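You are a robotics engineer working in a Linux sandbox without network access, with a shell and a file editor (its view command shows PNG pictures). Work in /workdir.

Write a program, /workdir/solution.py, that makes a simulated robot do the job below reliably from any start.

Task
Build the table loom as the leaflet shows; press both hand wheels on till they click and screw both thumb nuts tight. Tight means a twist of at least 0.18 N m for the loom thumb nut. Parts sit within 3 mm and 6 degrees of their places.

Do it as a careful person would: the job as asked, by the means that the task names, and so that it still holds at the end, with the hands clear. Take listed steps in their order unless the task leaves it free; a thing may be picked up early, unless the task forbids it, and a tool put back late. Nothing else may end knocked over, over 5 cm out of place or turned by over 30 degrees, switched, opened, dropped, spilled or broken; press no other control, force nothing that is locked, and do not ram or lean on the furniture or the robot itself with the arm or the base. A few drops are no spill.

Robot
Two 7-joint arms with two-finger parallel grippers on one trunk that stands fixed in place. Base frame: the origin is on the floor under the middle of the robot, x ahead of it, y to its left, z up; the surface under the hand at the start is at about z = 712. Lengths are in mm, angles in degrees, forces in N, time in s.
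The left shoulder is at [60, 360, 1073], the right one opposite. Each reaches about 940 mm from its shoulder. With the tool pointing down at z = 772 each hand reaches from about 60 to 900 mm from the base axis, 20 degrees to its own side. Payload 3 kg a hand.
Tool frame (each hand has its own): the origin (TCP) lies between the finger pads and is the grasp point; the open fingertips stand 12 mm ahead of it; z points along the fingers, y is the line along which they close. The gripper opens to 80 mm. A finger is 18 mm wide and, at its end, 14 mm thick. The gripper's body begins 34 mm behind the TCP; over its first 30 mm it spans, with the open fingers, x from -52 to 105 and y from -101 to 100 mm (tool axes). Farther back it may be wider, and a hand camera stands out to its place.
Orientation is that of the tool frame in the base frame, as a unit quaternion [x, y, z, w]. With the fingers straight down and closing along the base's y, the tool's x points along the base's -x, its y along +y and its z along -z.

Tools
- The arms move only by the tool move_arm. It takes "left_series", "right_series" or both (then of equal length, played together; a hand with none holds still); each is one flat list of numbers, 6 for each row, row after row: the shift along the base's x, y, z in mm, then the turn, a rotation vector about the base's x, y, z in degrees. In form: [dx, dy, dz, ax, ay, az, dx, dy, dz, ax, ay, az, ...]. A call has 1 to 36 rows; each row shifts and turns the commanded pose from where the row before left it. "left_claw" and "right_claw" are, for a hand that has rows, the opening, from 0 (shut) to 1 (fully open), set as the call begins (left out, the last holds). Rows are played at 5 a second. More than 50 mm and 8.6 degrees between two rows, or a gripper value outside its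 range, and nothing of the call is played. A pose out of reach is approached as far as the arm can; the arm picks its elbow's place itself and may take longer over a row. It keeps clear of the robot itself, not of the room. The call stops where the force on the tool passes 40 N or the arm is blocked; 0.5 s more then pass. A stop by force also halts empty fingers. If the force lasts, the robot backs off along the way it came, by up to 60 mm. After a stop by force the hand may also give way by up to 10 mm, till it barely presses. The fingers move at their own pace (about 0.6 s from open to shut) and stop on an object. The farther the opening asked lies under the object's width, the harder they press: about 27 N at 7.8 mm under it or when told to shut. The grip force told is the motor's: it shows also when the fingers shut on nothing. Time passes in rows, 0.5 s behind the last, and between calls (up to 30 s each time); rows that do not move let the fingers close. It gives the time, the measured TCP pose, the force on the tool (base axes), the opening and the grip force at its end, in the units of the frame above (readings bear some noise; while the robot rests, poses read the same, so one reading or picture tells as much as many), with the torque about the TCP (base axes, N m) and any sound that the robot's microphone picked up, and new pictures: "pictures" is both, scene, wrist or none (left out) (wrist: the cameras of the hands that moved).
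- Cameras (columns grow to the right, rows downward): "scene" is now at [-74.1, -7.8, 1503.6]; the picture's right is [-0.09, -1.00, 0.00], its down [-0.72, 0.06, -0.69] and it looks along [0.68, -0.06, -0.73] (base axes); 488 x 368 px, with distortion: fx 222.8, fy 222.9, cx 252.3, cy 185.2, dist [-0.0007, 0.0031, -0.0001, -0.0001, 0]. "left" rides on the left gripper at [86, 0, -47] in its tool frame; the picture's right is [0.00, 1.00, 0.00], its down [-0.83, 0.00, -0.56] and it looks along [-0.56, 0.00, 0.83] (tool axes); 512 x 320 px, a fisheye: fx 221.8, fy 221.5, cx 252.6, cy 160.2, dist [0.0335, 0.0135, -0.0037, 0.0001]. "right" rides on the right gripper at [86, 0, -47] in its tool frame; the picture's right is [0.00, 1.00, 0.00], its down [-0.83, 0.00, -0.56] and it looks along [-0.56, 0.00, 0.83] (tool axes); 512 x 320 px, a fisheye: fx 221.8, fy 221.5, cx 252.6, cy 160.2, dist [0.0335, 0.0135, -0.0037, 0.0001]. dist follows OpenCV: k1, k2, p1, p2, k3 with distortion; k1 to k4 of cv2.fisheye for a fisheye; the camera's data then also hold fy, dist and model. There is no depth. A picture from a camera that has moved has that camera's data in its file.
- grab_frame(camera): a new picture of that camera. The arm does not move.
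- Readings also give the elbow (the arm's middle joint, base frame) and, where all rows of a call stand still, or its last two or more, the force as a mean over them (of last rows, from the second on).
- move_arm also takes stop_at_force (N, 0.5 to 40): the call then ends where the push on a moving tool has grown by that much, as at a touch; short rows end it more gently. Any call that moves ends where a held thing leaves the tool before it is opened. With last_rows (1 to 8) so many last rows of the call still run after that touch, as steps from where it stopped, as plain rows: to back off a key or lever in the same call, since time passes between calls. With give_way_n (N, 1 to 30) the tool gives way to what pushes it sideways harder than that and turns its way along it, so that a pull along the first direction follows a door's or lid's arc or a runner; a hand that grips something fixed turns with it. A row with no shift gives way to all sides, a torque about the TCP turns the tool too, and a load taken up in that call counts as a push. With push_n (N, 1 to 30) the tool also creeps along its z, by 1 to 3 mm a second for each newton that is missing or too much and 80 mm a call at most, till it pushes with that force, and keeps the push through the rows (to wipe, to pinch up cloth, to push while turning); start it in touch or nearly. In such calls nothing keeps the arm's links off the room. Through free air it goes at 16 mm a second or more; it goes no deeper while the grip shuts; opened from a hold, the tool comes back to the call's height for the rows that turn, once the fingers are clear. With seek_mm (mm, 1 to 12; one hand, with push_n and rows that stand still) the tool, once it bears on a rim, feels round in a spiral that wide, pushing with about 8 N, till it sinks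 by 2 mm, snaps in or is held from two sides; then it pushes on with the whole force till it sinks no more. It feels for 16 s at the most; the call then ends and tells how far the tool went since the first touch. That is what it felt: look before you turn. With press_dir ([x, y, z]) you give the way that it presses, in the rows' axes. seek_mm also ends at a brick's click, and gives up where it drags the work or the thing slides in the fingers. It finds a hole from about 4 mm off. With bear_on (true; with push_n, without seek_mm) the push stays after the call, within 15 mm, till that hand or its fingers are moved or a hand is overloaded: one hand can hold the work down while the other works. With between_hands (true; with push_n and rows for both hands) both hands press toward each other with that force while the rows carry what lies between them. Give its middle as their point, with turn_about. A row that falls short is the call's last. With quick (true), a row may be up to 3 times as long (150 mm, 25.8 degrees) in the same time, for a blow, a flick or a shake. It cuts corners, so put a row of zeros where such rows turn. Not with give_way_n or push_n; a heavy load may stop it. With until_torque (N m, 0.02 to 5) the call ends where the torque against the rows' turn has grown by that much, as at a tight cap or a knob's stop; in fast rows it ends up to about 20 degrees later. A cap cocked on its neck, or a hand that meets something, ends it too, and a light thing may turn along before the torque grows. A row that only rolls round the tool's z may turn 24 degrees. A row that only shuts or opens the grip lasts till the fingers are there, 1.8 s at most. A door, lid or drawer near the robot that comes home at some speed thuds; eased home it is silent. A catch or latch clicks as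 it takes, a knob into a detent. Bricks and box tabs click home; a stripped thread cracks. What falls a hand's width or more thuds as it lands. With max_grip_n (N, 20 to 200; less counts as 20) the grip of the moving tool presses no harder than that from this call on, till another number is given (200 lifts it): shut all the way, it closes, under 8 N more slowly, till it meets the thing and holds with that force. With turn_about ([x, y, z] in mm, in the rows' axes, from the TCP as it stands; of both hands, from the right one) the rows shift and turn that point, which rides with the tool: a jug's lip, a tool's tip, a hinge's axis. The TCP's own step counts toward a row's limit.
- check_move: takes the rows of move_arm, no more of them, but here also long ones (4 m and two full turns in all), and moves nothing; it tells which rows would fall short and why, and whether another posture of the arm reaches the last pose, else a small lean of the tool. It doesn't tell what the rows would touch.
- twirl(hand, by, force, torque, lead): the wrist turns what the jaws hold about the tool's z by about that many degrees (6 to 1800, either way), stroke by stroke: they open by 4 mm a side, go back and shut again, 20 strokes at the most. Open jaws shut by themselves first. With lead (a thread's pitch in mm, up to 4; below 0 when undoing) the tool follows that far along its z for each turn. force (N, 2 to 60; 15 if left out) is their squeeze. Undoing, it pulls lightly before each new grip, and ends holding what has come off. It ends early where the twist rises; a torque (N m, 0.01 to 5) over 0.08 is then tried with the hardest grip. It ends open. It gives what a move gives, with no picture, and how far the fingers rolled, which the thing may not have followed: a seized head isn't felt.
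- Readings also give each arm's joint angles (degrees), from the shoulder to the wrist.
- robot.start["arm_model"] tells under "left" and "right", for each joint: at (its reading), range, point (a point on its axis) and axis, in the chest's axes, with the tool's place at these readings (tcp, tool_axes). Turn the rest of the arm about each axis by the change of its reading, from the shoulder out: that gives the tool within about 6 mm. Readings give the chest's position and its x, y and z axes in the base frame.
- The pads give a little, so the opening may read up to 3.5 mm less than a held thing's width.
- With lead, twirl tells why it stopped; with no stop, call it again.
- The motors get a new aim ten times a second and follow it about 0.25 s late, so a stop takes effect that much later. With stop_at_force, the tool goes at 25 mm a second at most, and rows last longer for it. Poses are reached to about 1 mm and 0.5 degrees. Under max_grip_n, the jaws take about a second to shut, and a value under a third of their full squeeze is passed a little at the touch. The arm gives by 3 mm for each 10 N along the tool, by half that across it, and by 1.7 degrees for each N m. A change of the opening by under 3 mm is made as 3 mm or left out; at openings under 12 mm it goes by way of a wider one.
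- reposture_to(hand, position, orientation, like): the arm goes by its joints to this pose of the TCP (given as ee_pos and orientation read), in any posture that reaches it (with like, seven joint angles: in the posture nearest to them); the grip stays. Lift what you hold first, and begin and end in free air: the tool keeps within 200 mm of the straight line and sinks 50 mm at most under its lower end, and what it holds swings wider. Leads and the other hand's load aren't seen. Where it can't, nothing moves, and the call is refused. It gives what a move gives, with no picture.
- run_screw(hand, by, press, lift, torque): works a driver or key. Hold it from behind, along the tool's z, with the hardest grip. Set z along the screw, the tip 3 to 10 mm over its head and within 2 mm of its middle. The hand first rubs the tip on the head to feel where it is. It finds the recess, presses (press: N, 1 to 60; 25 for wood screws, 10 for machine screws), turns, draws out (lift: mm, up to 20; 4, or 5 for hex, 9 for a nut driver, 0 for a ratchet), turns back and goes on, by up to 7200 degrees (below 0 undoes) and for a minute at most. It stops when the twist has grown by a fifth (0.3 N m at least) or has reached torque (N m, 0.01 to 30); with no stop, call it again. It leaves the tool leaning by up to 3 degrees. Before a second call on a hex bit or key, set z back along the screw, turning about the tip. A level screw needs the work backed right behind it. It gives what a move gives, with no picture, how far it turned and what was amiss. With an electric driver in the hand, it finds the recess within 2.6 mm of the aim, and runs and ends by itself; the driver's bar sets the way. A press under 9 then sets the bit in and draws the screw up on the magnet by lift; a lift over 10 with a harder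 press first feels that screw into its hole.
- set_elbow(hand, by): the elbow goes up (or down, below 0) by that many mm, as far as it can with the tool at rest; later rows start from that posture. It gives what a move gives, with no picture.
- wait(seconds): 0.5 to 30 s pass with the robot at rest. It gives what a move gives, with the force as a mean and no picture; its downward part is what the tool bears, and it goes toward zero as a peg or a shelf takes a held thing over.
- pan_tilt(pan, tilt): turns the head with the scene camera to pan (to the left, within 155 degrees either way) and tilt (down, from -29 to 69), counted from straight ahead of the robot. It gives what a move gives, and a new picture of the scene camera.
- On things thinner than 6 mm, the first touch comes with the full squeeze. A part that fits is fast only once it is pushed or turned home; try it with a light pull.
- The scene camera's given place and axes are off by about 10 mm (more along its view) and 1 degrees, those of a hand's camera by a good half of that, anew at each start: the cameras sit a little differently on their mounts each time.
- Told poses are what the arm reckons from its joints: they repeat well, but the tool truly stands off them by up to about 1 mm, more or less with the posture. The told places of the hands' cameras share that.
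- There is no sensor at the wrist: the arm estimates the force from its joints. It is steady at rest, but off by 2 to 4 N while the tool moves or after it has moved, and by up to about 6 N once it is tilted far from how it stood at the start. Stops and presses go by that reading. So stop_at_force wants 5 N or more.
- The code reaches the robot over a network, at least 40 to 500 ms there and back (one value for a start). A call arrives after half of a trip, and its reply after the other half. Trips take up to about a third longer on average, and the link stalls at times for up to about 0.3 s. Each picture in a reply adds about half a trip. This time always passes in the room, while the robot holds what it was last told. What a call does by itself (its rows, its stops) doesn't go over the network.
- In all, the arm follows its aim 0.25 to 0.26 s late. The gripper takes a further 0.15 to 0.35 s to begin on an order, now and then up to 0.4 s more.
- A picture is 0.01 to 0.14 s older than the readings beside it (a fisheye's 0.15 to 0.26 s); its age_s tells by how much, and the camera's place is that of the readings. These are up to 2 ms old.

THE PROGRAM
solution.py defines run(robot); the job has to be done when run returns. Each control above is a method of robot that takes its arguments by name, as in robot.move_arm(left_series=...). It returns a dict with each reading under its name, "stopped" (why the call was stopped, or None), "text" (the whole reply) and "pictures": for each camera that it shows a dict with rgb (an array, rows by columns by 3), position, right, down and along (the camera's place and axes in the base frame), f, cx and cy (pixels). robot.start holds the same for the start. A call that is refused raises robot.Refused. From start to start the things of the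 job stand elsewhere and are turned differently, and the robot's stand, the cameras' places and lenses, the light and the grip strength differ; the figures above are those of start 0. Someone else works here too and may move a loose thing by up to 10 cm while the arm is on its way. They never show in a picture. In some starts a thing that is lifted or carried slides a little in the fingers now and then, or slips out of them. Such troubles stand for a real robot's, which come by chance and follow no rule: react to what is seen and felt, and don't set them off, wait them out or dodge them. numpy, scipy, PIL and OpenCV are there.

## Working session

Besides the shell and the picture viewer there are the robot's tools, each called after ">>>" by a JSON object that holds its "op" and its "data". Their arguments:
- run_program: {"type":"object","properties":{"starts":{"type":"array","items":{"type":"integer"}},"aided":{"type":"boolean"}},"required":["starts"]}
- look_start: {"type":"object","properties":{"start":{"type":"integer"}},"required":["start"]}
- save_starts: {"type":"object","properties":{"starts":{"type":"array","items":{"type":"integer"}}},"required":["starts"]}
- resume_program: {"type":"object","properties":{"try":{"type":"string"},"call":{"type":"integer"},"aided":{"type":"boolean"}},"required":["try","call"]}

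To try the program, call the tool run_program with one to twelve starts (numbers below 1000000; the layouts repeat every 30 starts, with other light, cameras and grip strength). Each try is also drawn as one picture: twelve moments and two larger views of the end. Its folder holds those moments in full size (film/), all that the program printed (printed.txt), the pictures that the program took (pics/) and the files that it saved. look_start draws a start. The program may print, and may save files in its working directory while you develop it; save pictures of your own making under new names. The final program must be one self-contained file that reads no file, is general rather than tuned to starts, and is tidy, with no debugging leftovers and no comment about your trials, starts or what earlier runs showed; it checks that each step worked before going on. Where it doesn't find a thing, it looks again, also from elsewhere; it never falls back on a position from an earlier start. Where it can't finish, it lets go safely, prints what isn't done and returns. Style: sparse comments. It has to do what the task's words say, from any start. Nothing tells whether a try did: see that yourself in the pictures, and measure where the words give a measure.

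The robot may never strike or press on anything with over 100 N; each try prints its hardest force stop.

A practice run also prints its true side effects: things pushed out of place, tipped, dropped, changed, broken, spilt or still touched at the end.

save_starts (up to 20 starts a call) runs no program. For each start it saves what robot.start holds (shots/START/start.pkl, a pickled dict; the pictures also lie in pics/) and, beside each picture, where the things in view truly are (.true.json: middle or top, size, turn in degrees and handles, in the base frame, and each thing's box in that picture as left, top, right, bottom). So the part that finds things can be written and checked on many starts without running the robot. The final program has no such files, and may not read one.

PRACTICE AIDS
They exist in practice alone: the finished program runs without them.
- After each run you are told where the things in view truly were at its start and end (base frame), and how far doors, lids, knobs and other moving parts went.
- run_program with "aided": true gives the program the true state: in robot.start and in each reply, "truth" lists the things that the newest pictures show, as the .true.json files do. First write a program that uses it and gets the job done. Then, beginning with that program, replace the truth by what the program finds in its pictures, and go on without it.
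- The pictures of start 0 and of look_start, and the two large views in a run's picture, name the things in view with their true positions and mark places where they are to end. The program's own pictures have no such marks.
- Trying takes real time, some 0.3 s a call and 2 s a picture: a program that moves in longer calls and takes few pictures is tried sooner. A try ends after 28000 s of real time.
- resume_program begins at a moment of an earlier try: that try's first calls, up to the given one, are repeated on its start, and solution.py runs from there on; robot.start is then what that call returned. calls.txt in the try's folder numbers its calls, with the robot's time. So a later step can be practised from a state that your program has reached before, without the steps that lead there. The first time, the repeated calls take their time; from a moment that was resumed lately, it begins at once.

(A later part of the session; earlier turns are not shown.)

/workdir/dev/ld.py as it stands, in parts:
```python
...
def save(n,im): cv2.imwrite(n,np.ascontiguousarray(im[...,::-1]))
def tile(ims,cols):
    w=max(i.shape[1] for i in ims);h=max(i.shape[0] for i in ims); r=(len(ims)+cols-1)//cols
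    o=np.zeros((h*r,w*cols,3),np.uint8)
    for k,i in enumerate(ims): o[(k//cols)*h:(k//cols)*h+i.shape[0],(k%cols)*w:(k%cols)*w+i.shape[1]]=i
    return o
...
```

>>> {"op": "run_program", "data": {"starts": [224,225,226,227,228,229,230,231,232,233,234,235]}}

```text
start 224: the program ran to its end; ended at 1574 s after 723 calls; force stops 0; side effects: none; picture: runs/051_start224/film.png
truly, at the start (base frame, mm): loom side middle [665.0, 235.0, 784.0], turned 0.0 degrees; loom side middle [665.0, 175.0, 784.0], turned 0.0 degrees; loom beam middle [727.0, -285.0, 731.0], turned -90.0 degrees; loom rod middle [735.0, -405.0, 726.0], turned -90.0 degrees; blue heddle middle [740.0, 115.0, 757.0], turned -90.0 degrees; loom beam middle [727.0, -345.0, 731.0], turned -90.0 degrees; loom rod middle [735.0, -455.0, 726.0], turned -90.0 degrees; yellow heddle middle [740.0, 60.0, 757.0], turned -90.0 degrees; bearing key middle [569.0, 57.0, 731.0], turned -156.0 degrees; bearing key middle [498.0, 57.0, 725.0], turned -28.0 degrees; bearing key middle [593.0, 285.0, 725.0], turned 88.0 degrees; bearing key middle [495.0, 129.0, 725.0], turned -84.0 degrees; loom top bar middle [543.0, -80.0, 731.0], turned 0.0 degrees; loom shuttle middle [599.0, -167.0, 726.0], turned -170.0 degrees; loom hand wheel middle [580.0, -284.0, 738.0], turned -90.0 degrees; loom thumb nut middle [516.0, -321.0, 724.0], turned -91.0 degrees
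truly, at the end (base frame, mm): loom side middle [776.0, -109.0, 788.0], turned 90.0 degrees; loom side middle [657.0, -110.0, 788.0], turned -90.0 degrees; loom beam middle [710.0, -10.0, 762.0], turned -90.0 degrees; loom rod middle [718.0, -48.0, 774.0], turned -90.0 degrees; blue heddle middle [717.0, -94.0, 791.0], turned -90.0 degrees; loom beam middle [709.0, -209.0, 762.0], turned -90.0 degrees; loom rod middle [717.0, -172.0, 774.0], turned -90.0 degrees; yellow heddle middle [717.0, -125.0, 791.0], turned -90.0 degrees; bearing key middle [775.0, -209.0, 783.0], turned -90.0 degrees; bearing key middle [776.0, -10.0, 783.0], turned -90.0 degrees; bearing key middle [657.0, -9.0, 783.0], turned 90.0 degrees; bearing key middle [656.0, -209.0, 783.0], turned -90.0 degrees; loom top bar middle [717.0, -111.0, 839.0], turned -90.0 degrees; loom shuttle middle [718.0, -111.0, 847.0], turned 90.0 degrees; loom hand wheel middle [637.0, -9.0, 762.0], turned -90.0 degrees; loom thumb nut middle [776.0, -109.0, 850.0], turned 166.0 degrees
Setback: the side has nearly slipped out.
Setback: lost the wheel.
The far nut bore 0.39 N m after 5.99 turns.
The near nut bore 0.27 N m after 6.03 turns.
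The loom is built.

start 225: the program ran to its end; ended at 1264 s after 655 calls; force stops 0; side effects: none; picture: runs/051_start225/film.png
truly, at the start (base frame, mm): loom side middle [665.0, 235.0, 784.0], turned 0.0 degrees; loom side middle [665.0, 175.0, 784.0], turned 0.0 degrees; loom beam middle [727.0, -285.0, 731.0], turned -90.0 degrees; loom rod middle [735.0, -405.0, 726.0], turned -90.0 degrees; blue heddle middle [740.0, 115.0, 757.0], turned -90.0 degrees; loom beam middle [727.0, -345.0, 731.0], turned -90.0 degrees; loom rod middle [735.0, -455.0, 726.0], turned -90.0 degrees; yellow heddle middle [740.0, 60.0, 757.0], turned -90.0 degrees; bearing key middle [612.0, 287.0, 725.0], turned -90.0 degrees; bearing key middle [603.0, -45.0, 731.0], turned -60.0 degrees; bearing key middle [502.0, 121.0, 725.0], turned -78.0 degrees; bearing key middle [563.0, 90.0, 731.0], turned -105.0 degrees; loom top bar middle [543.0, -80.0, 731.0], turned 0.0 degrees; loom shuttle middle [511.0, -228.0, 726.0], turned -112.0 degrees; loom hand wheel middle [580.0, -284.0, 738.0], turned -90.0 degrees; loom thumb nut middle [573.0, -473.0, 724.0], turned -101.0 degrees
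truly, at the end (base frame, mm): loom side middle [777.0, -109.0, 788.0], turned 90.0 degrees; loom side middle [657.0, -109.0, 788.0], turned 90.0 degrees; loom beam middle [711.0, -9.0, 762.0], turned -90.0 degrees; loom rod middle [716.0, -47.0, 774.0], turned -90.0 degrees; blue heddle middle [718.0, -93.0, 791.0], turned -90.0 degrees; loom beam middle [709.0, -209.0, 762.0], turned -90.0 degrees; loom rod middle [716.0, -171.0, 774.0], turned -90.0 degrees; yellow heddle middle [717.0, -125.0, 791.0], turned -90.0 degrees; bearing key middle [657.0, -9.0, 783.0], turned 90.0 degrees; bearing key middle [778.0, -10.0, 783.0], turned -90.0 degrees; bearing key middle [657.0, -209.0, 783.0], turned -90.0 degrees; bearing key middle [777.0, -209.0, 783.0], turned -90.0 degrees; loom top bar middle [716.0, -109.0, 839.0], turned -90.0 degrees; loom shuttle middle [717.0, -108.0, 847.0], turned 90.0 degrees; loom hand wheel middle [637.0, -9.0, 762.0], turned -90.0 degrees; loom thumb nut middle [657.0, -109.0, 850.0], turned -126.0 degrees
The far nut bore 0.38 N m after 6.04 turns.
The near nut bore 0.39 N m after 6.00 turns.
The loom is built.

start 226: the program ran to its end; ended at 1382 s after 762 calls; force stops 0; side effects: none; picture: runs/051_start226/film.png
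truly, at the start (base frame, mm): loom side middle [665.0, 235.0, 784.0], turned 0.0 degrees; loom side middle [665.0, 175.0, 784.0], turned 0.0 degrees; loom beam middle [727.0, -285.0, 731.0], turned -90.0 degrees; loom rod middle [735.0, -405.0, 726.0], turned -90.0 degrees; blue heddle middle [740.0, 115.0, 757.0], turned -90.0 degrees; loom beam middle [727.0, -345.0, 731.0], turned -90.0 degrees; loom rod middle [735.0, -455.0, 726.0], turned -90.0 degrees; yellow heddle middle [740.0, 60.0, 757.0], turned -90.0 degrees; bearing key middle [568.0, 102.0, 731.0], turned -117.0 degrees; bearing key middle [853.0, -77.0, 721.0], turned 98.0 degrees; bearing key middle [500.0, 42.0, 725.0], turned -143.0 degrees; bearing key middle [645.0, 281.0, 725.0], turned 130.0 degrees; loom top bar middle [543.0, -80.0, 731.0], turned 0.0 degrees; loom shuttle middle [521.0, -375.0, 726.0], turned -162.0 degrees; loom hand wheel middle [580.0, -284.0, 738.0], turned -90.0 degrees; loom thumb nut middle [603.0, -489.0, 724.0], turned -96.0 degrees
truly, at the end (base frame, mm): loom side middle [776.0, -111.0, 789.0], turned 90.0 degrees; loom side middle [657.0, -110.0, 789.0], turned 90.0 degrees; loom beam middle [710.0, -10.0, 762.0], turned -90.0 degrees; loom rod middle [717.0, -48.0, 774.0], turned 89.0 degrees; blue heddle middle [717.0, -94.0, 792.0], turned -90.0 degrees; loom beam middle [710.0, -210.0, 762.0], turned -90.0 degrees; loom rod middle [717.0, -172.0, 774.0], turned -90.0 degrees; yellow heddle middle [717.0, -126.0, 792.0], turned -90.0 degrees; bearing key middle [658.0, -10.0, 783.0], turned -90.0 degrees; bearing key middle [776.0, -211.0, 783.0], turned 90.0 degrees; bearing key middle [657.0, -210.0, 783.0], turned -90.0 degrees; bearing key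 middle [776.0, -10.0, 783.0], turned 90.0 degrees; loom top bar middle [717.0, -111.0, 839.0], turned 89.0 degrees; loom shuttle middle [716.0, -111.0, 847.0], turned 90.0 degrees; loom hand wheel middle [636.0, -10.0, 762.0], turned -90.0 degrees; loom thumb nut middle [657.0, -110.0, 850.0], turned -115.0 degrees
Setback: lost the side.
Setback: the blue heddle does not go in.
The far nut bore 0.58 N m after 6.00 turns.
The near nut bore 0.39 N m after 6.00 turns.
The loom is built.

start 227: the program ran to its end; ended at 1223 s after 608 calls; force stops 0; side effects: none; picture: runs/051_start227/film.png
truly, at the start (base frame, mm): loom side middle [665.0, 235.0, 784.0], turned 0.0 degrees; loom side middle [665.0, 175.0, 784.0], turned 0.0 degrees; loom beam middle [728.0, -284.0, 731.0], turned -90.0 degrees; loom rod middle [735.0, -404.0, 726.0], turned -90.0 degrees; blue heddle middle [740.0, 115.0, 757.0], turned -90.0 degrees; loom beam middle [727.0, -344.0, 731.0], turned -90.0 degrees; loom rod middle [735.0, -454.0, 726.0], turned -90.0 degrees; yellow heddle middle [740.0, 60.0, 757.0], turned -90.0 degrees; bearing key middle [704.0, 284.0, 725.0], turned -134.0 degrees; bearing key middle [501.0, 175.0, 725.0], turned 29.0 degrees; bearing key middle [593.0, 30.0, 731.0], turned -10.0 degrees; bearing key middle [514.0, 133.0, 731.0], turned -101.0 degrees; loom top bar middle [543.0, -80.0, 731.0], turned 0.0 degrees; loom shuttle middle [511.0, -313.0, 726.0], turned 93.0 degrees; loom hand wheel middle [580.0, -284.0, 738.0], turned -90.0 degrees; loom thumb nut middle [582.0, -225.0, 724.0], turned -32.0 degrees
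truly, at the end (base frame, mm): loom side middle [777.0, -110.0, 788.0], turned 90.0 degrees; loom side middle [657.0, -110.0, 788.0], turned -90.0 degrees; loom beam middle [710.0, -10.0, 762.0], turned -90.0 degrees; loom rod middle [718.0, -48.0, 774.0], turned -90.0 degrees; blue heddle middle [718.0, -94.0, 791.0], turned -90.0 degrees; loom beam middle [710.0, -210.0, 762.0], turned -90.0 degrees; loom rod middle [718.0, -172.0, 774.0], turned -90.0 degrees; yellow heddle middle [750.0, 34.0, 760.0], turned -68.0 degrees; bearing key middle [777.0, -10.0, 783.0], turned 90.0 degrees; bearing key middle [657.0, -10.0, 783.0], turned 90.0 degrees; bearing key middle [776.0, -210.0, 783.0], turned -90.0 degrees; bearing key middle [657.0, -210.0, 783.0], turned -90.0 degrees; loom top bar middle [543.0, -80.0, 731.0], turned 0.0 degrees; loom shuttle middle [511.0, -313.0, 726.0], turned 93.0 degrees; loom hand wheel middle [636.0, -10.0, 762.0], turned -90.0 degrees; loom thumb nut middle [582.0, -225.0, 724.0], turned -32.0 degrees
Setback: lost the key.
Setback: lost the beam.
Setback: lost the blue heddle.
Setback: lost the yellow heddle.
Setback: no way to take the yellow heddle.
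Setback: no way to take the yellow heddle.
Setback: no way to take the yellow heddle.
Setback: no way to take the yellow heddle.
Setback: no way to take the yellow heddle.
Setback: no way to take the yellow heddle.
Setback: no way to take the yellow heddle.
Setback: no way to take the yellow heddle.
Setback: no way to take the yellow heddle.
Setback: no way to take the yellow heddle.
Setback: no way to take the yellow heddle.
Setback: no way to take the yellow heddle.
Setback: no way to take the yellow heddle.
Setback: no way to take the yellow heddle.
Setback: no way to take the yellow heddle.
Setback: no way to take the yellow heddle.
Setback: no way to take the yellow heddle.
Setback: no way to take the yellow heddle.
Setback: no way to take the yellow heddle.
Not done: yellow heddle, bar, far nut, near nut, shuttle.

start 228: the program ran to its end; ended at 1258 s after 690 calls; force stops 0; side effects: none; picture: runs/051_start228/film.png
truly, at the start (base frame, mm): loom side middle [665.0, 235.0, 784.0], turned 0.0 degrees; loom side middle [665.0, 175.0, 784.0], turned 0.0 degrees; loom beam middle [727.0, -285.0, 731.0], turned -90.0 degrees; loom rod middle [735.0, -405.0, 726.0], turned -90.0 degrees; blue heddle middle [740.0, 115.0, 757.0], turned -90.0 degrees; loom beam middle [727.0, -345.0, 731.0], turned -90.0 degrees; loom rod middle [735.0, -455.0, 726.0], turned -90.0 degrees; yellow heddle middle [740.0, 60.0, 757.0], turned -90.0 degrees; bearing key middle [578.0, 120.0, 731.0], turned -90.0 degrees; bearing key middle [635.0, 51.0, 731.0], turned 149.0 degrees; bearing key middle [512.0, 56.0, 731.0], turned 127.0 degrees; bearing key middle [550.0, 55.0, 732.0], turned -90.0 degrees; loom top bar middle [543.0, -80.0,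 731.0], turned 0.0 degrees; loom shuttle middle [539.0, -210.0, 726.0], turned 130.0 degrees; loom hand wheel middle [580.0, -284.0, 738.0], turned -90.0 degrees; loom thumb nut middle [612.0, -495.0, 722.0], turned -75.0 degrees
truly, at the end (base frame, mm): loom side middle [777.0, -111.0, 788.0], turned 90.0 degrees; loom side middle [657.0, -110.0, 788.0], turned 90.0 degrees; loom beam middle [710.0, -10.0, 762.0], turned -91.0 degrees; loom rod middle [718.0, -49.0, 774.0], turned 89.0 degrees; blue heddle middle [717.0, -94.0, 791.0], turned -91.0 degrees; loom beam middle [709.0, -210.0, 762.0], turned -91.0 degrees; loom rod middle [718.0, -172.0, 774.0], turned -91.0 degrees; yellow heddle middle [717.0, -126.0, 791.0], turned -91.0 degrees; bearing key middle [658.0, -9.0, 783.0], turned -90.0 degrees; bearing key middle [777.0, -11.0, 783.0], turned 90.0 degrees; bearing key middle [656.0, -209.0, 783.0], turned 90.0 degrees; bearing key middle [777.0, -210.0, 783.0], turned -90.0 degrees; loom top bar middle [717.0, -111.0, 839.0], turned 89.0 degrees; loom shuttle middle [716.0, -110.0, 847.0], turned -91.0 degrees; loom hand wheel middle [636.0, -9.0, 762.0], turned -91.0 degrees; loom thumb nut middle [657.0, -110.0, 850.0], turned 78.0 degrees
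The far nut bore 0.41 N m after 6.01 turns.
The near nut bore 0.44 N m after 5.97 turns.
Setback: the key does not sit right.
The loom is built.

start 229: the program ran to its end; ended at 1421 s after 722 calls; force stops 0; side effects: none; picture: runs/051_start229/film.png
truly, at the start (base frame, mm): loom side middle [665.0, 235.0, 784.0], turned 0.0 degrees; loom side middle [665.0, 175.0, 784.0], turned 0.0 degrees; loom beam middle [727.0, -285.0, 731.0], turned -90.0 degrees; loom rod middle [735.0, -405.0, 726.0], turned -90.0 degrees; blue heddle middle [740.0, 115.0, 757.0], turned -90.0 degrees; loom beam middle [727.0, -345.0, 731.0], turned -90.0 degrees; loom rod middle [735.0, -455.0, 726.0], turned -90.0 degrees; yellow heddle middle [740.0, 60.0, 757.0], turned -90.0 degrees; bearing key middle [849.0, -9.0, 725.0], turned -2.0 degrees; bearing key middle [503.0, 85.0, 725.0], turned -103.0 degrees; bearing key middle [583.0, 128.0, 731.0], turned -135.0 degrees; bearing key middle [596.0, 283.0, 725.0], turned 147.0 degrees; loom top bar middle [543.0, -80.0, 731.0], turned 0.0 degrees; loom shuttle middle [514.0, -208.0, 726.0], turned -20.0 degrees; loom hand wheel middle [580.0, -284.0, 738.0], turned -90.0 degrees; loom thumb nut middle [533.0, -383.0, 724.0], turned 41.0 degrees
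truly, at the end (base frame, mm): loom side middle [777.0, -110.0, 788.0], turned 90.0 degrees; loom side middle [658.0, -109.0, 788.0], turned 90.0 degrees; loom beam middle [711.0, -9.0, 762.0], turned -90.0 degrees; loom rod middle [719.0, -48.0, 774.0], turned -90.0 degrees; blue heddle middle [718.0, -94.0, 791.0], turned -90.0 degrees; loom beam middle [710.0, -209.0, 762.0], turned -90.0 degrees; loom rod middle [718.0, -172.0, 774.0], turned -90.0 degrees; yellow heddle middle [718.0, -126.0, 791.0], turned -90.0 degrees; bearing key middle [777.0, -10.0, 783.0], turned -90.0 degrees; bearing key middle [657.0, -209.0, 783.0], turned -90.0 degrees; bearing key middle [777.0, -210.0, 783.0], turned -90.0 degrees; bearing key middle [658.0, -9.0, 783.0], turned 90.0 degrees; loom top bar middle [718.0, -109.0, 839.0], turned -90.0 degrees; loom shuttle middle [717.0, -109.0, 847.0], turned -90.0 degrees; loom hand wheel middle [637.0, -9.0, 762.0], turned -90.0 degrees; loom thumb nut middle [777.0, -110.0, 850.0], turned 14.0 degrees
The far nut bore 0.60 N m after 6.01 turns.
The near nut bore 0.52 N m after 6.03 turns.
The loom is built.

start 230: the program ran to its end; ended at 1513 s after 755 calls; force stops 0; side effects: none; picture: runs/051_start230/film.png
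truly, at the start (base frame, mm): loom side middle [665.0, 235.0, 784.0], turned 0.0 degrees; loom side middle [665.0, 175.0, 784.0], turned 0.0 degrees; loom beam middle [727.0, -284.0, 731.0], turned -90.0 degrees; loom rod middle [735.0, -406.0, 726.0], turned -90.0 degrees; blue heddle middle [740.0, 115.0, 757.0], turned -90.0 degrees; loom beam middle [727.0, -344.0, 731.0], turned -90.0 degrees; loom rod middle [735.0, -456.0, 726.0], turned -90.0 degrees; yellow heddle middle [740.0, 60.0, 757.0], turned -90.0 degrees; bearing key middle [594.0, -127.0, 731.0], turned 71.0 degrees; bearing key middle [585.0, 101.0, 731.0], turned -15.0 degrees; bearing key middle [571.0, 18.0, 731.0], turned 1.0 degrees; bearing key middle [656.0, 291.0, 725.0], turned -106.0 degrees; loom top bar middle [543.0, -80.0, 731.0], turned 0.0 degrees; loom shuttle middle [571.0, -193.0, 726.0], turned 101.0 degrees; loom hand wheel middle [580.0, -284.0, 738.0], turned -90.0 degrees; loom thumb nut middle [526.0, -299.0, 724.0], turned -47.0 degrees
truly, at the end (base frame, mm): loom side middle [777.0, -111.0, 788.0], turned 90.0 degrees; loom side middle [658.0, -111.0, 788.0], turned -90.0 degrees; loom beam middle [710.0, -11.0, 762.0], turned -90.0 degrees; loom rod middle [718.0, -49.0, 774.0], turned 90.0 degrees; blue heddle middle [718.0, -95.0, 791.0], turned -90.0 degrees; loom beam middle [710.0, -211.0, 762.0], turned -90.0 degrees; loom rod middle [718.0, -173.0, 774.0], turned -90.0 degrees; yellow heddle middle [718.0, -127.0, 791.0], turned -90.0 degrees; bearing key middle [777.0, -11.0, 783.0], turned 90.0 degrees; bearing key middle [658.0, -11.0, 783.0], turned 90.0 degrees; bearing key middle [776.0, -211.0, 783.0], turned -90.0 degrees; bearing key middle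 [658.0, -211.0, 783.0], turned 90.0 degrees; loom top bar middle [717.0, -112.0, 839.0], turned 90.0 degrees; loom shuttle middle [717.0, -111.0, 847.0], turned -90.0 degrees; loom hand wheel middle [637.0, -11.0, 762.0], turned -90.0 degrees; loom thumb nut middle [777.0, -111.0, 850.0], turned 19.0 degrees
Setback: lost the wheel.
The far nut bore 0.34 N m after 6.01 turns.
Setback: the nut is not as last seen.
Setback: the nut is not as last seen.
The near nut bore 0.29 N m after 5.97 turns.
The loom is built.

start 231: the program ran to its end; ended at 1523 s after 683 calls; force stops 0; side effects: none; picture: runs/051_start231/film.png
truly, at the start (base frame, mm): loom side middle [665.0, 135.0, 784.0], turned 0.0 degrees; loom side middle [665.0, 75.0, 784.0], turned 0.0 degrees; loom beam middle [727.0, -384.0, 731.0], turned -90.0 degrees; loom rod middle [735.0, -504.0, 726.0], turned -90.0 degrees; blue heddle middle [740.0, 15.0, 757.0], turned -90.0 degrees; loom beam middle [727.0, -444.0, 731.0], turned -90.0 degrees; loom rod middle [735.0, -554.0, 726.0], turned -90.0 degrees; yellow heddle middle [740.0, -40.0, 757.0], turned -90.0 degrees; bearing key middle [575.0, -3.0, 731.0], turned -159.0 degrees; bearing key middle [523.0, -58.0, 731.0], turned -141.0 degrees; bearing key middle [527.0, 27.0, 731.0], turned -172.0 degrees; bearing key middle [580.0, 38.0, 731.0], turned 89.0 degrees; loom top bar middle [543.0, -180.0, 731.0], turned 0.0 degrees; loom shuttle middle [575.0, -310.0, 726.0], turned -90.0 degrees; loom hand wheel middle [580.0, -384.0, 738.0], turned -90.0 degrees; loom thumb nut middle [540.0, -404.0, 724.0], turned 177.0 degrees
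truly, at the end (base frame, mm): loom side middle [777.0, -210.0, 788.0], turned -90.0 degrees; loom side middle [657.0, -210.0, 788.0], turned -90.0 degrees; loom beam middle [710.0, -109.0, 762.0], turned -90.0 degrees; loom rod middle [718.0, -148.0, 774.0], turned 90.0 degrees; blue heddle middle [718.0, -194.0, 791.0], turned -90.0 degrees; loom beam middle [710.0, -309.0, 762.0], turned -90.0 degrees; loom rod middle [717.0, -271.0, 774.0], turned -90.0 degrees; yellow heddle middle [718.0, -226.0, 791.0], turned -90.0 degrees; bearing key middle [658.0, -110.0, 783.0], turned 90.0 degrees; bearing key middle [777.0, -110.0, 783.0], turned 90.0 degrees; bearing key middle [776.0, -309.0, 783.0], turned 90.0 degrees; bearing key middle [657.0, -309.0, 783.0], turned -90.0 degrees; loom top bar middle [716.0, -210.0, 839.0], turned 91.0 degrees; loom shuttle middle [717.0, -210.0, 847.0], turned -90.0 degrees; loom hand wheel middle [637.0, -109.0, 762.0], turned -90.0 degrees; loom thumb nut middle [777.0, -210.0, 850.0], turned -111.0 degrees
The far nut bore 0.38 N m after 5.97 turns.
The near nut bore 0.40 N m after 5.97 turns.
Setback: the key does not sit right.
The loom is built.

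start 232: the program ran to its end; ended at 1548 s after 745 calls; force stops 0; side effects: none; picture: runs/051_start232/film.png
truly, at the start (base frame, mm): loom side middle [665.0, 235.0, 784.0], turned 0.0 degrees; loom side middle [665.0, 175.0, 784.0], turned 0.0 degrees; loom beam middle [727.0, -285.0, 731.0], turned -90.0 degrees; loom rod middle [735.0, -405.0, 726.0], turned -90.0 degrees; blue heddle middle [740.0, 115.0, 757.0], turned -90.0 degrees; loom beam middle [727.0, -345.0, 731.0], turned -90.0 degrees; loom rod middle [735.0, -455.0, 726.0], turned -90.0 degrees; yellow heddle middle [740.0, 60.0, 757.0], turned -90.0 degrees; bearing key middle [514.0, 191.0, 731.0], turned 138.0 degrees; bearing key middle [511.0, 139.0, 731.0], turned -61.0 degrees; bearing key middle [606.0, -14.0, 731.0], turned -21.0 degrees; bearing key middle [630.0, 95.0, 731.0], turned -146.0 degrees; loom top bar middle [543.0, -80.0, 731.0], turned 0.0 degrees; loom shuttle middle [575.0, -210.0, 726.0], turned -90.0 degrees; loom hand wheel middle [580.0, -284.0, 738.0], turned -90.0 degrees; loom thumb nut middle [523.0, -458.0, 724.0], turned 155.0 degrees
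truly, at the end (base frame, mm): loom side middle [777.0, -109.0, 788.0], turned 90.0 degrees; loom side middle [658.0, -109.0, 788.0], turned 90.0 degrees; loom beam middle [711.0, -9.0, 762.0], turned -90.0 degrees; loom rod middle [718.0, -47.0, 774.0], turned 90.0 degrees; blue heddle middle [718.0, -93.0, 791.0], turned -90.0 degrees; loom beam middle [711.0, -209.0, 762.0], turned -90.0 degrees; loom rod middle [717.0, -170.0, 774.0], turned -90.0 degrees; yellow heddle middle [718.0, -125.0, 791.0], turned -90.0 degrees; bearing key middle [658.0, -9.0, 783.0], turned 90.0 degrees; bearing key middle [658.0, -209.0, 783.0], turned -90.0 degrees; bearing key middle [777.0, -209.0, 783.0], turned -90.0 degrees; bearing key middle [777.0, -9.0, 783.0], turned -90.0 degrees; loom top bar middle [717.0, -108.0, 839.0], turned 90.0 degrees; loom shuttle middle [718.0, -108.0, 847.0], turned -90.0 degrees; loom hand wheel middle [637.0, -9.0, 762.0], turned -90.0 degrees; loom thumb nut middle [658.0, -109.0, 850.0], turned 167.0 degrees
Setback: lost the rod.
The far nut bore 0.42 N m after 6.00 turns.
Setback: lost the nut.
The near nut bore 0.47 N m after 6.01 turns.
The loom is built.

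start 233: the program ran to its end; ended at 1319 s after 732 calls; force stops 0; side effects: none; picture: runs/051_start233/film.png
truly, at the start (base frame, mm): loom side middle [665.0, 185.0, 784.0], turned 0.0 degrees; loom side middle [665.0, 125.0, 784.0], turned 0.0 degrees; loom beam middle [727.0, -335.0, 731.0], turned -90.0 degrees; loom rod middle [735.0, -455.0, 726.0], turned -90.0 degrees; blue heddle middle [740.0, 65.0, 757.0], turned -90.0 degrees; loom beam middle [727.0, -395.0, 731.0], turned -90.0 degrees; loom rod middle [735.0, -505.0, 726.0], turned -90.0 degrees; yellow heddle middle [740.0, 10.0, 757.0], turned -90.0 degrees; bearing key middle [604.0, 218.0, 731.0], turned 146.0 degrees; bearing key middle [615.0, -207.0, 731.0], turned 86.0 degrees; bearing key middle [593.0, 54.0, 731.0], turned -90.0 degrees; bearing key middle [496.0, -20.0, 725.0], turned -28.0 degrees; loom top bar middle [543.0, -130.0, 731.0], turned 0.0 degrees; loom shuttle middle [575.0, -260.0, 726.0], turned -90.0 degrees; loom hand wheel middle [580.0, -334.0, 738.0], turned -90.0 degrees; loom thumb nut middle [522.0, -385.0, 724.0], turned 28.0 degrees
truly, at the end (base frame, mm): loom side middle [780.0, -161.0, 788.0], turned 89.0 degrees; loom side middle [661.0, -159.0, 788.0], turned 89.0 degrees; loom beam middle [715.0, -60.0, 762.0], turned -91.0 degrees; loom rod middle [722.0, -99.0, 774.0], turned -91.0 degrees; blue heddle middle [721.0, -144.0, 791.0], turned -91.0 degrees; loom beam middle [713.0, -260.0, 762.0], turned -91.0 degrees; loom rod middle [720.0, -222.0, 774.0], turned -91.0 degrees; yellow heddle middle [721.0, -176.0, 791.0], turned -91.0 degrees; bearing key middle [662.0, -59.0, 783.0], turned 89.0 degrees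; bearing key middle [781.0, -62.0, 783.0], turned -91.0 degrees; bearing key middle [660.0, -259.0, 783.0], turned 89.0 degrees; bearing key middle [779.0, -261.0, 783.0], turned 89.0 degrees; loom top bar middle [720.0, -161.0, 839.0], turned -91.0 degrees; loom shuttle middle [720.0, -160.0, 847.0], turned -91.0 degrees; loom hand wheel middle [641.0, -58.0, 762.0], turned -91.0 degrees; loom thumb nut middle [780.0, -161.0, 850.0], turned -100.0 degrees
Setback: lost the key.
The far nut bore 0.37 N m after 6.00 turns.
The near nut bore 0.40 N m after 5.97 turns.
The loom is built.

start 234: the program ran to its end; ended at 1401 s after 669 calls; force stops 0; side effects: none; picture: runs/051_start234/film.png
truly, at the start (base frame, mm): loom side middle [665.0, 235.0, 784.0], turned 0.0 degrees; loom side middle [665.0, 175.0, 784.0], turned 0.0 degrees; loom beam middle [727.0, -285.0, 731.0], turned -90.0 degrees; loom rod middle [735.0, -405.0, 726.0], turned -90.0 degrees; blue heddle middle [740.0, 115.0, 757.0], turned -90.0 degrees; loom beam middle [727.0, -345.0, 731.0], turned -90.0 degrees; loom rod middle [735.0, -455.0, 726.0], turned -90.0 degrees; yellow heddle middle [740.0, 60.0, 757.0], turned -90.0 degrees; bearing key middle [598.0, -59.0, 731.0], turned 132.0 degrees; bearing key middle [511.0, 131.0, 731.0], turned -84.0 degrees; bearing key middle [566.0, 136.0, 731.0], turned 149.0 degrees; bearing key middle [631.0, 61.0, 731.0], turned -116.0 degrees; loom top bar middle [543.0, -80.0, 731.0], turned 0.0 degrees; loom shuttle middle [575.0, -210.0, 726.0], turned -90.0 degrees; loom hand wheel middle [580.0, -284.0, 738.0], turned -90.0 degrees; loom thumb nut middle [531.0, -463.0, 724.0], turned 154.0 degrees
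truly, at the end (base frame, mm): loom side middle [777.0, -110.0, 788.0], turned 90.0 degrees; loom side middle [657.0, -110.0, 788.0], turned 90.0 degrees; loom beam middle [710.0, -10.0, 762.0], turned -90.0 degrees; loom rod middle [718.0, -49.0, 774.0], turned -90.0 degrees; blue heddle middle [718.0, -94.0, 791.0], turned -90.0 degrees; loom beam middle [710.0, -210.0, 762.0], turned -90.0 degrees; loom rod middle [718.0, -172.0, 774.0], turned -90.0 degrees; yellow heddle middle [718.0, -126.0, 791.0], turned -90.0 degrees; bearing key middle [776.0, -10.0, 783.0], turned 90.0 degrees; bearing key middle [657.0, -210.0, 783.0], turned -90.0 degrees; bearing key middle [658.0, -11.0, 783.0], turned 90.0 degrees; bearing key middle [776.0, -210.0, 783.0], turned 90.0 degrees; loom top bar middle [718.0, -110.0, 839.0], turned -90.0 degrees; loom shuttle middle [719.0, -111.0, 847.0], turned -90.0 degrees; loom hand wheel middle [637.0, -10.0, 762.0], turned -90.0 degrees; loom thumb nut middle [657.0, -110.0, 850.0], turned 40.0 degrees
The far nut bore 0.47 N m after 6.01 turns.
The near nut bore 0.48 N m after 5.99 turns.
The loom is built.

start 235: the program ran to its end; ended at 1309 s after 747 calls; force stops 0; side effects: none; picture: runs/051_start235/film.png
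truly, at the start (base frame, mm): loom side middle [665.0, 235.0, 784.0], turned 0.0 degrees; loom side middle [665.0, 175.0, 784.0], turned 0.0 degrees; loom beam middle [727.0, -284.0, 731.0], turned -90.0 degrees; loom rod middle [735.0, -404.0, 726.0], turned -90.0 degrees; blue heddle middle [740.0, 115.0, 757.0], turned -90.0 degrees; loom beam middle [727.0, -344.0, 731.0], turned -90.0 degrees; loom rod middle [735.0, -454.0, 726.0], turned -90.0 degrees; yellow heddle middle [740.0, 60.0, 757.0], turned -90.0 degrees; bearing key middle [593.0, 121.0, 731.0], turned -46.0 degrees; bearing key middle [610.0, -49.0, 731.0], turned 137.0 degrees; bearing key middle [604.0, -132.0, 731.0], turned -62.0 degrees; bearing key middle [637.0, 304.0, 725.0], turned 30.0 degrees; loom top bar middle [543.0, -80.0, 731.0], turned 0.0 degrees; loom shuttle middle [502.0, 90.0, 724.0], turned -177.0 degrees; loom hand wheel middle [580.0, -284.0, 738.0], turned -90.0 degrees; loom thumb nut middle [500.0, -392.0, 719.0], turned 33.0 degrees
truly, at the end (base frame, mm): loom side middle [776.0, -109.0, 789.0], turned 90.0 degrees; loom side middle [657.0, -109.0, 789.0], turned -90.0 degrees; loom beam middle [710.0, -9.0, 762.0], turned -90.0 degrees; loom rod middle [717.0, -47.0, 774.0], turned -90.0 degrees; blue heddle middle [717.0, -93.0, 792.0], turned -90.0 degrees; loom beam middle [710.0, -209.0, 762.0], turned -90.0 degrees; loom rod middle [717.0, -171.0, 774.0], turned -90.0 degrees; yellow heddle middle [717.0, -125.0, 792.0], turned -90.0 degrees; bearing key middle [658.0, -9.0, 783.0], turned -90.0 degrees; bearing key middle [776.0, -209.0, 783.0], turned 90.0 degrees; bearing key middle [776.0, -9.0, 783.0], turned 90.0 degrees; bearing key middle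 [658.0, -209.0, 783.0], turned 90.0 degrees; loom top bar middle [717.0, -109.0, 839.0], turned -89.0 degrees; loom shuttle middle [717.0, -110.0, 847.0], turned 90.0 degrees; loom hand wheel middle [636.0, -9.0, 762.0], turned -90.0 degrees; loom thumb nut middle [658.0, -109.0, 850.0], turned -173.0 degrees
Setback: lost the key.
The far nut bore 0.45 N m after 6.01 turns.
Setback: the nut does not go in.
The near nut bore 0.32 N m after 5.96 turns.
The loom is built.
```

View /workdir/runs/051_start227/film.png

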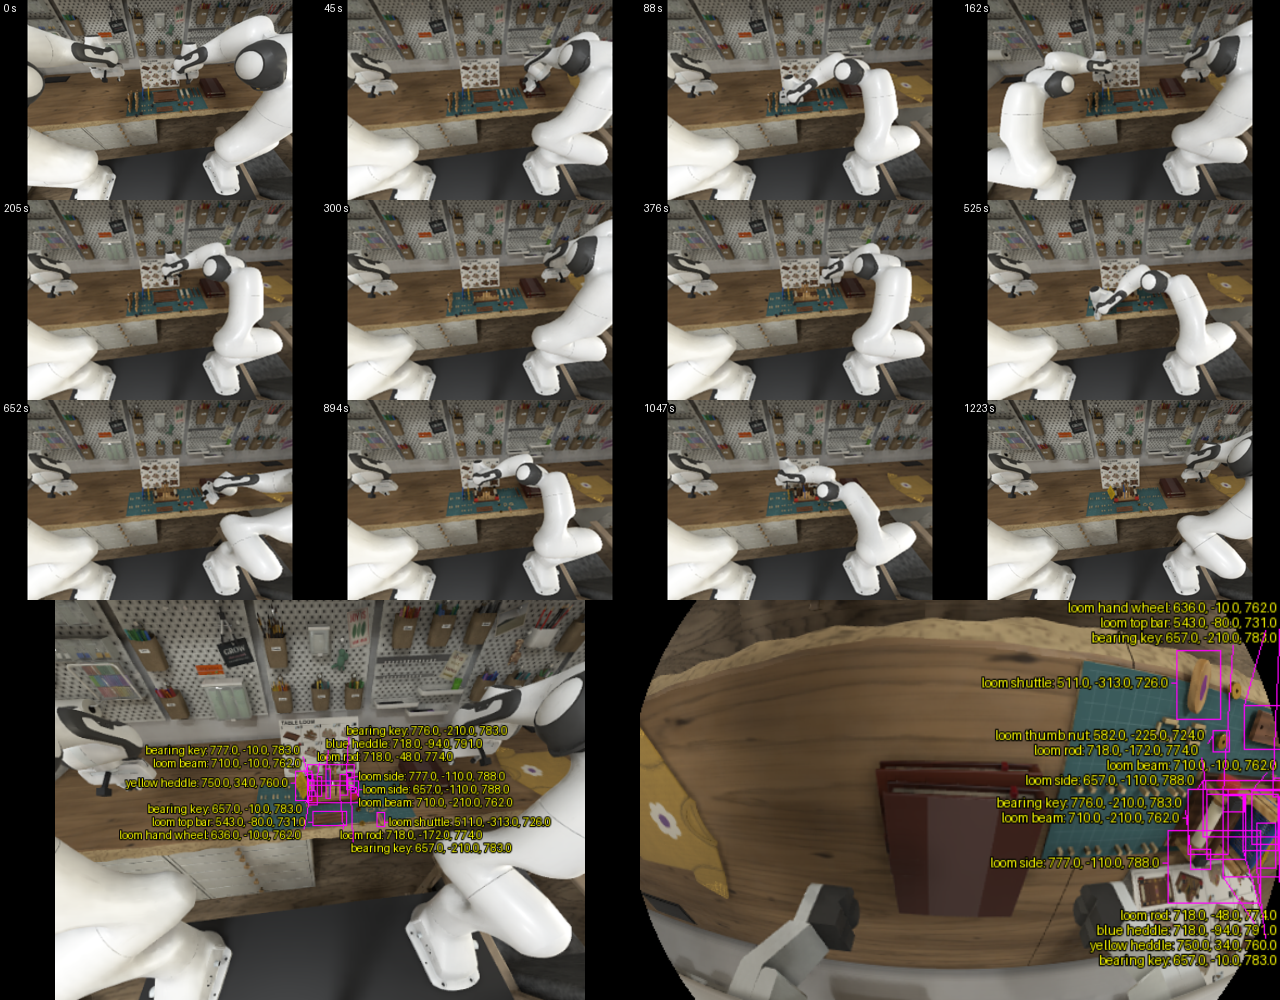

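```bash
cd /workdir && cp solution.py solution_051.py && ls runs/051_start227 runs/051_start227/film && ls runs/051_start227/pics | wc -l && cat dev/fake.py | head -60
```

```text
runs/051_start227:
calls.txt
film
film.png
pics
printed.txt
solution.py

runs/051_start227/film:
00_0s.png
01_45s.png
02_88s.png
03_162s.png
04_205s.png
05_300s.png
06_376s.png
07_525s.png
08_652s.png
09_894s.png
10_1047s.png
11_1223s.png
338
# python3 dev/fake.py RUN_startS call ndone : state for resuming a run of the final build, the first ndone seats filled
exec(open('/workdir/dev/ld.py').read())
d,n,nd=sys.argv[1],int(sys.argv[2]),int(sys.argv[3]); start=int(d.split('start')[1])
M=shift(EYE); M[:3,:3]=Rotation.from_matrix(np.array([[0,1,0],[-.83,0,-.56],[-.56,0,.83]]).T).as_matrix()
P=[p for p in sorted(glob.glob(f'runs/{d}/pics/*.png'),key=lambda f:int(os.path.basename(f).split('_')[0])) if 'scene' not in p and not os.path.basename(p).startswith('000')][:16]
sc=Scene(truekit(start),mkarms(start%30)); views=[]
for a in sc.arms:
    own=[]
    for f in [p for p in P if a.name in p]:
        p=json.load(open(f[:-3]+'json')); p['rgb']=cv2.imread(f)[...,::-1]; v=View(p); v.fingers=fingers(v.told@inv(M),80); own.append(v)
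    a.cast=colour_cast(own)
    for v in own: v.cast=a.cast
    a.offset,kit,s=calibrate(own,[t.at(inv(sc.kit)@t.pose) for t in [sc.mat,sc.base]+sc.standing()],sc.kit); sc.move_kit(kit@inv(sc.kit)); views+=own; print(len(own),s,kit[:3,3])
sc.room[0].pose=sc.kit; sc.room[1:]=bystanders(views,sc.kit,sc.standing())
for kind,c in (('key',4),('nut',2),('shuttle',1)):
    F=[identify(kind,s,sorted(views,key=lambda v:norm(v.eye-s))[:3],sc.kit,sc.screens())[0] for _,s in spots(kind,views,sc.kit,sc.standing())[:c+1]]
    for m,t in sorted(F,key=lambda f:-f[0])[:c]: t.sure=False; sc.parts.append(t)
sh=Looks(views,sc).share.ravel(); i=np.nonzero(sh>2e-6)[0].astype(np.int32); pickle.dump((i,sh[i].astype(np.float32)),open(f'tmp/share_{d}.pkl','wb'))
used=[]
for k,s in enumerate(sc.seats[:nd]):
    if s.kind=='wheel': s.pose[0,3]=WHEEL_HOME
    if s.kind=='nut': s.pose[2,3]=NUT_HOME
    s.part=next(t for t in sc.parts if t.kind==s.kind and t not in used); used.append(s.part); s.part.pose=sc.kit@s.pose; s.done=k<len(sc.seats)-1
S=dict(kit=sc.kit,parts=[(t.kind,t.pose,t.sure,t.handled) for t in sc.parts],room=[(t.kind,t.pose,t.shape.pieces) for t in sc.room],
    seats=[(sc.parts.index(x.part) if x.part else None,x.done,x.pose.copy()) for x in sc.seats],lost=[],arms=[(a.offset,a.cast,None,None,a.pose,80) for a in sc.arms])
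pickle.dump(([],{n:S}),open(f'runs/{d}/snaps.pkl','wb'))
```

```bash
cd /workdir && export OMP_NUM_THREADS=1 && ls runs/051_start227/pics/*.png | sed 's/.*\///' | sort -n | tail -50 | tr '\n' ' '; echo; grep -n "left the\|stopped" runs/051_start227/calls.txt | tail; sed -n '470,500p' runs/051_start227/calls.txt | cut -c1-170; cat dev/ld.py | head -70
```

```text
522_right.png 528_right.png 532_left.png 534_left.png 542_left.png 544_left.png 554_left.png 559_right.png 566_right.png 568_right.png 570_right.png 576_right.png 582_right.png 584_right.png 586_right.png 588_right.png 591_right.png 593_right.png 595_right.png 597_right.png 599_right.png 601_right.png 603_right.png 605_right.png 607_right.png 609_right.png 611_right.png 613_right.png 615_right.png 617_right.png 619_right.png 621_right.png 623_right.png 626_right.png 628_right.png 630_right.png 632_right.png 634_right.png 636_right.png 638_right.png 640_right.png 642_right.png 644_right.png 646_right.png 648_right.png 650_right.png 652_right.png 654_right.png 656_right.png 658_right.png 
470 972.4 s move_arm
471 974.4 s move_arm
472 975.8 s move_arm
473 977.3 s move_arm
474 979.0 s move_arm
475 979.3 s grab_frame
476 981.8 s move_arm
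477 983.4 s move_arm
478 984.8 s move_arm
479 986.2 s move_arm
480 988.8 s move_arm
481 989.1 s grab_frame
482 994.7 s move_arm
483 999.1 s move_arm
484 999.4 s grab_frame
485 1002.5 s move_arm
486 1002.9 s grab_frame
487 1004.2 s move_arm
488 1006.6 s move_arm
489 1008.2 s move_arm
490 1010.1 s move_arm
491 1012.2 s move_arm
492 1014.4 s move_arm
493 1015.6 s move_arm
494 1016.0 s grab_frame
495 1017.9 s move_arm
496 1018.2 s grab_frame
497 1019.5 s move_arm
498 1021.3 s move_arm
499 1023.2 s move_arm
500 1025.0 s move_arm
import os,glob,pickle,time,sys; os.chdir('/workdir')
for f in sorted(glob.glob('src/*.py'))+['dev/am.py']: exec(compile(open(f).read(),f,'exec'))
np.set_printoptions(precision=2,suppress=True,linewidth=170)
def save(n,im): cv2.imwrite(n,np.ascontiguousarray(im[...,::-1]))
def tile(ims,cols):
    w=max(i.shape[1] for i in ims);h=max(i.shape[0] for i in ims); r=(len(ims)+cols-1)//cols
    o=np.zeros((h*r,w*cols,3),np.uint8)
    for k,i in enumerate(ims): o[(k//cols)*h:(k//cols)*h+i.shape[0],(k%cols)*w:(k%cols)*w+i.shape[1]]=i
    return o
def spose(s):
    st=s['state']; n=s['cam']; T=shift(st[n+'_ee_pos']); T[:3,:3]=Rotation.from_quat(st[n+'_orientation']).as_matrix(); return T
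def mkview(s,offset=np.eye(4),cast=np.zeros(3)): return View(s,offset,cast,fingers(spose(s),s['state'][s['cam']+'_width']))
def draw(v,things,others=(),sc=2,gamma=.75,most=4000):
    im=cv2.resize((255*(v.image/255.)**gamma).astype(np.uint8),None,fx=sc,fy=sc,interpolation=cv2.INTER_CUBIC)
    if things:
        e=Edges(v,things,others,most)
        for u,r in zip((e.pixel+.5)*sc,e.rim):
            if sc>2: cv2.circle(im,(int(u[0]),int(u[1])),1,(0,255,0) if r else (255,0,255),-1)
            else: im[int(u[1]),int(u[0])]=(0,255,0) if r else (255,0,255)
    return im
def crop(v,things,others=(),sc=4,r=45,c=None):
    im=draw(v,things,others,sc); u=(v.project(things[0].middle if c is None else c)+.5)*sc
    return cv2.getRectSubPix(im,(2*r*sc,2*r*sc),(round(float(u[0]))-.5,round(float(u[1]))-.5))[::-1,::-1]
I=np.eye(4)
def kitthings(K): return [t.at(K@t.pose) for t in [Thing('mat',I,MAT),Thing('base',I,BASE)]+[Thing('holder',I,h) for h in HOLDERS]+[Thing(k,T) for k,T in NESTS]]
def survey14(n):
    d=f'runs/014_start{n}'; cal=pickle.load(open('dev/cal14.pkl','rb')); S=pickle.load(open(d+'/shots.pkl','rb')); V=[]
    for h in('left','right'):
        v=[mkview(s,cal[d,h][0]) for s in S if s['cam']==h]; c=colour_cast(v)
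        for x in v: x.cast=c
        V+=v
    tr=list({(t['name'],tuple(t['centre'])):t for s in S[1:] for t in s['truth']}.values())
    return V,stepped(cal[d,'left'][1],step(cal[d,'left'][1],cal[d,'right'][1])/2),tr
N14=(0,1,2,3,4,5,9,13,15,18,20,25)
class FakeRobot:
    def __init__(s,n): s.start=pickle.load(open(f'shots/{n}/start.pkl','rb'))
def mkarms(n=0):
    L=Link(FakeRobot(n)); return [Arm(L,'left'),Arm(L,'right')]
def desc(m,th,sc):
    if not m: return 'NONE'
    A=th.pose@m.reach; B=sc.kit@m.goal@m.hold; c=m.arm.chain
    return '%s c%.1f w%d o%d pick(l%d y%d m%d) put(l%d y%d m%d) hold%s %s'%(m.arm.name[0],m.cost,m.width,m.opening,leaning(A),c.split(A)[1],c.solve([A])[1][0],leaning(B),c.split(B)[1],c.solve([B])[1][0],m.hold[:3,3].round(),m.seat or ('stage',m.goal[:3,3].round().tolist(),round(angle(m.goal[:3,2],Z))))
import json
class Run:
    def __init__(s,d):
        s.d='runs/'+d; s.S={x['n']:x for x in pickle.load(open(s.d+'/snaps.pkl','rb'))[0]}; s.start=int(d.split('start')[1])
        P=sorted(glob.glob(s.d+'/pics/*.png'),key=lambda f:int(os.path.basename(f).split('_')[0])); P=[p for p in P if 'scene' not in p and not os.path.basename(p).startswith('000')]
        s.P=dict(zip(sorted(s.S),P[len(P)-len(s.S):]))
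    def view(s,n):
        x=s.S[n]; p=json.load(open(s.P[n][:-3]+'json')); p['rgb']=cv2.imread(s.P[n])[...,::-1]
        o,c,l,h,T,w=x['state']['arms'][x['arm']=='right']; v=View(p,o,c,fingers(T,w)); v.n=n; v.tool=T; v.width=w; v.arm=x['arm']; return v
    def scene(s,n):
        S=s.S[n]['state']; sc=Scene(S['kit'],mkarms(s.start%30)); sc.parts=[]
        for k,p,su,h in S['parts']: t=Thing(k,p); t.sure=su; t.handled=h; sc.parts.append(t)
        sc.room=[Thing(k,p,Shape(pc,500 if k=='table' else 50)) for k,p,pc in S['room']]
        for x,(i,d,p) in zip(sc.seats,S['seats']): x.part=None if i is None else sc.parts[i]; x.done=d; x.pose=p
        for a,(o,c,l,h,T,w) in zip(sc.arms,S['arms']):
            a.offset=o; a.cast=c; a.load=None if l is None else sc.parts[l]; a.hold=h; a.aim=T
            if a.load: a.load.pose=T@inv(h)
        sc.arm=sc.arms[s.S[n]['arm']=='right']; return sc
def truekit(n): return shift(715,-110-{4:100,13:100,21:100,23:50}.get(n%30,0),732)
def survey20(d):
    R=Run(d); N=sorted(R.S); n1=N[16]; S=R.S[n1]['state']; V=[]
    for n in N[:16]:
        x=R.S[n]; p=json.load(open(R.P[n][:-3]+'json')); p['rgb']=cv2.imread(R.P[n])[...,::-1]
        k=x['arm']=='right'; o,c=S['arms'][k][:2]; T,w=x['state']['arms'][k][4:]; v=View(p,o,c,fingers(T,w)); v.n=n; V.append(v)
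    return V,S['kit'],R
```

```bash
cd /workdir && export OMP_NUM_THREADS=1 && python3 - <<'E'
exec(open('dev/ld.py').read())
d='runs/051_start227/pics/'
ims=[cv2.imread(d+f'{n}.png')[::-1,::-1,::-1] for n in ('559_right','566_right','568_right','570_right','576_right','582_right','584_right','586_right','588_right','591_right','593_right','595_right')]
save('tmp/v.png',(255*(tile(ims,3)/255)**.8).astype(np.uint8))
E
```

```text
(no output)
```

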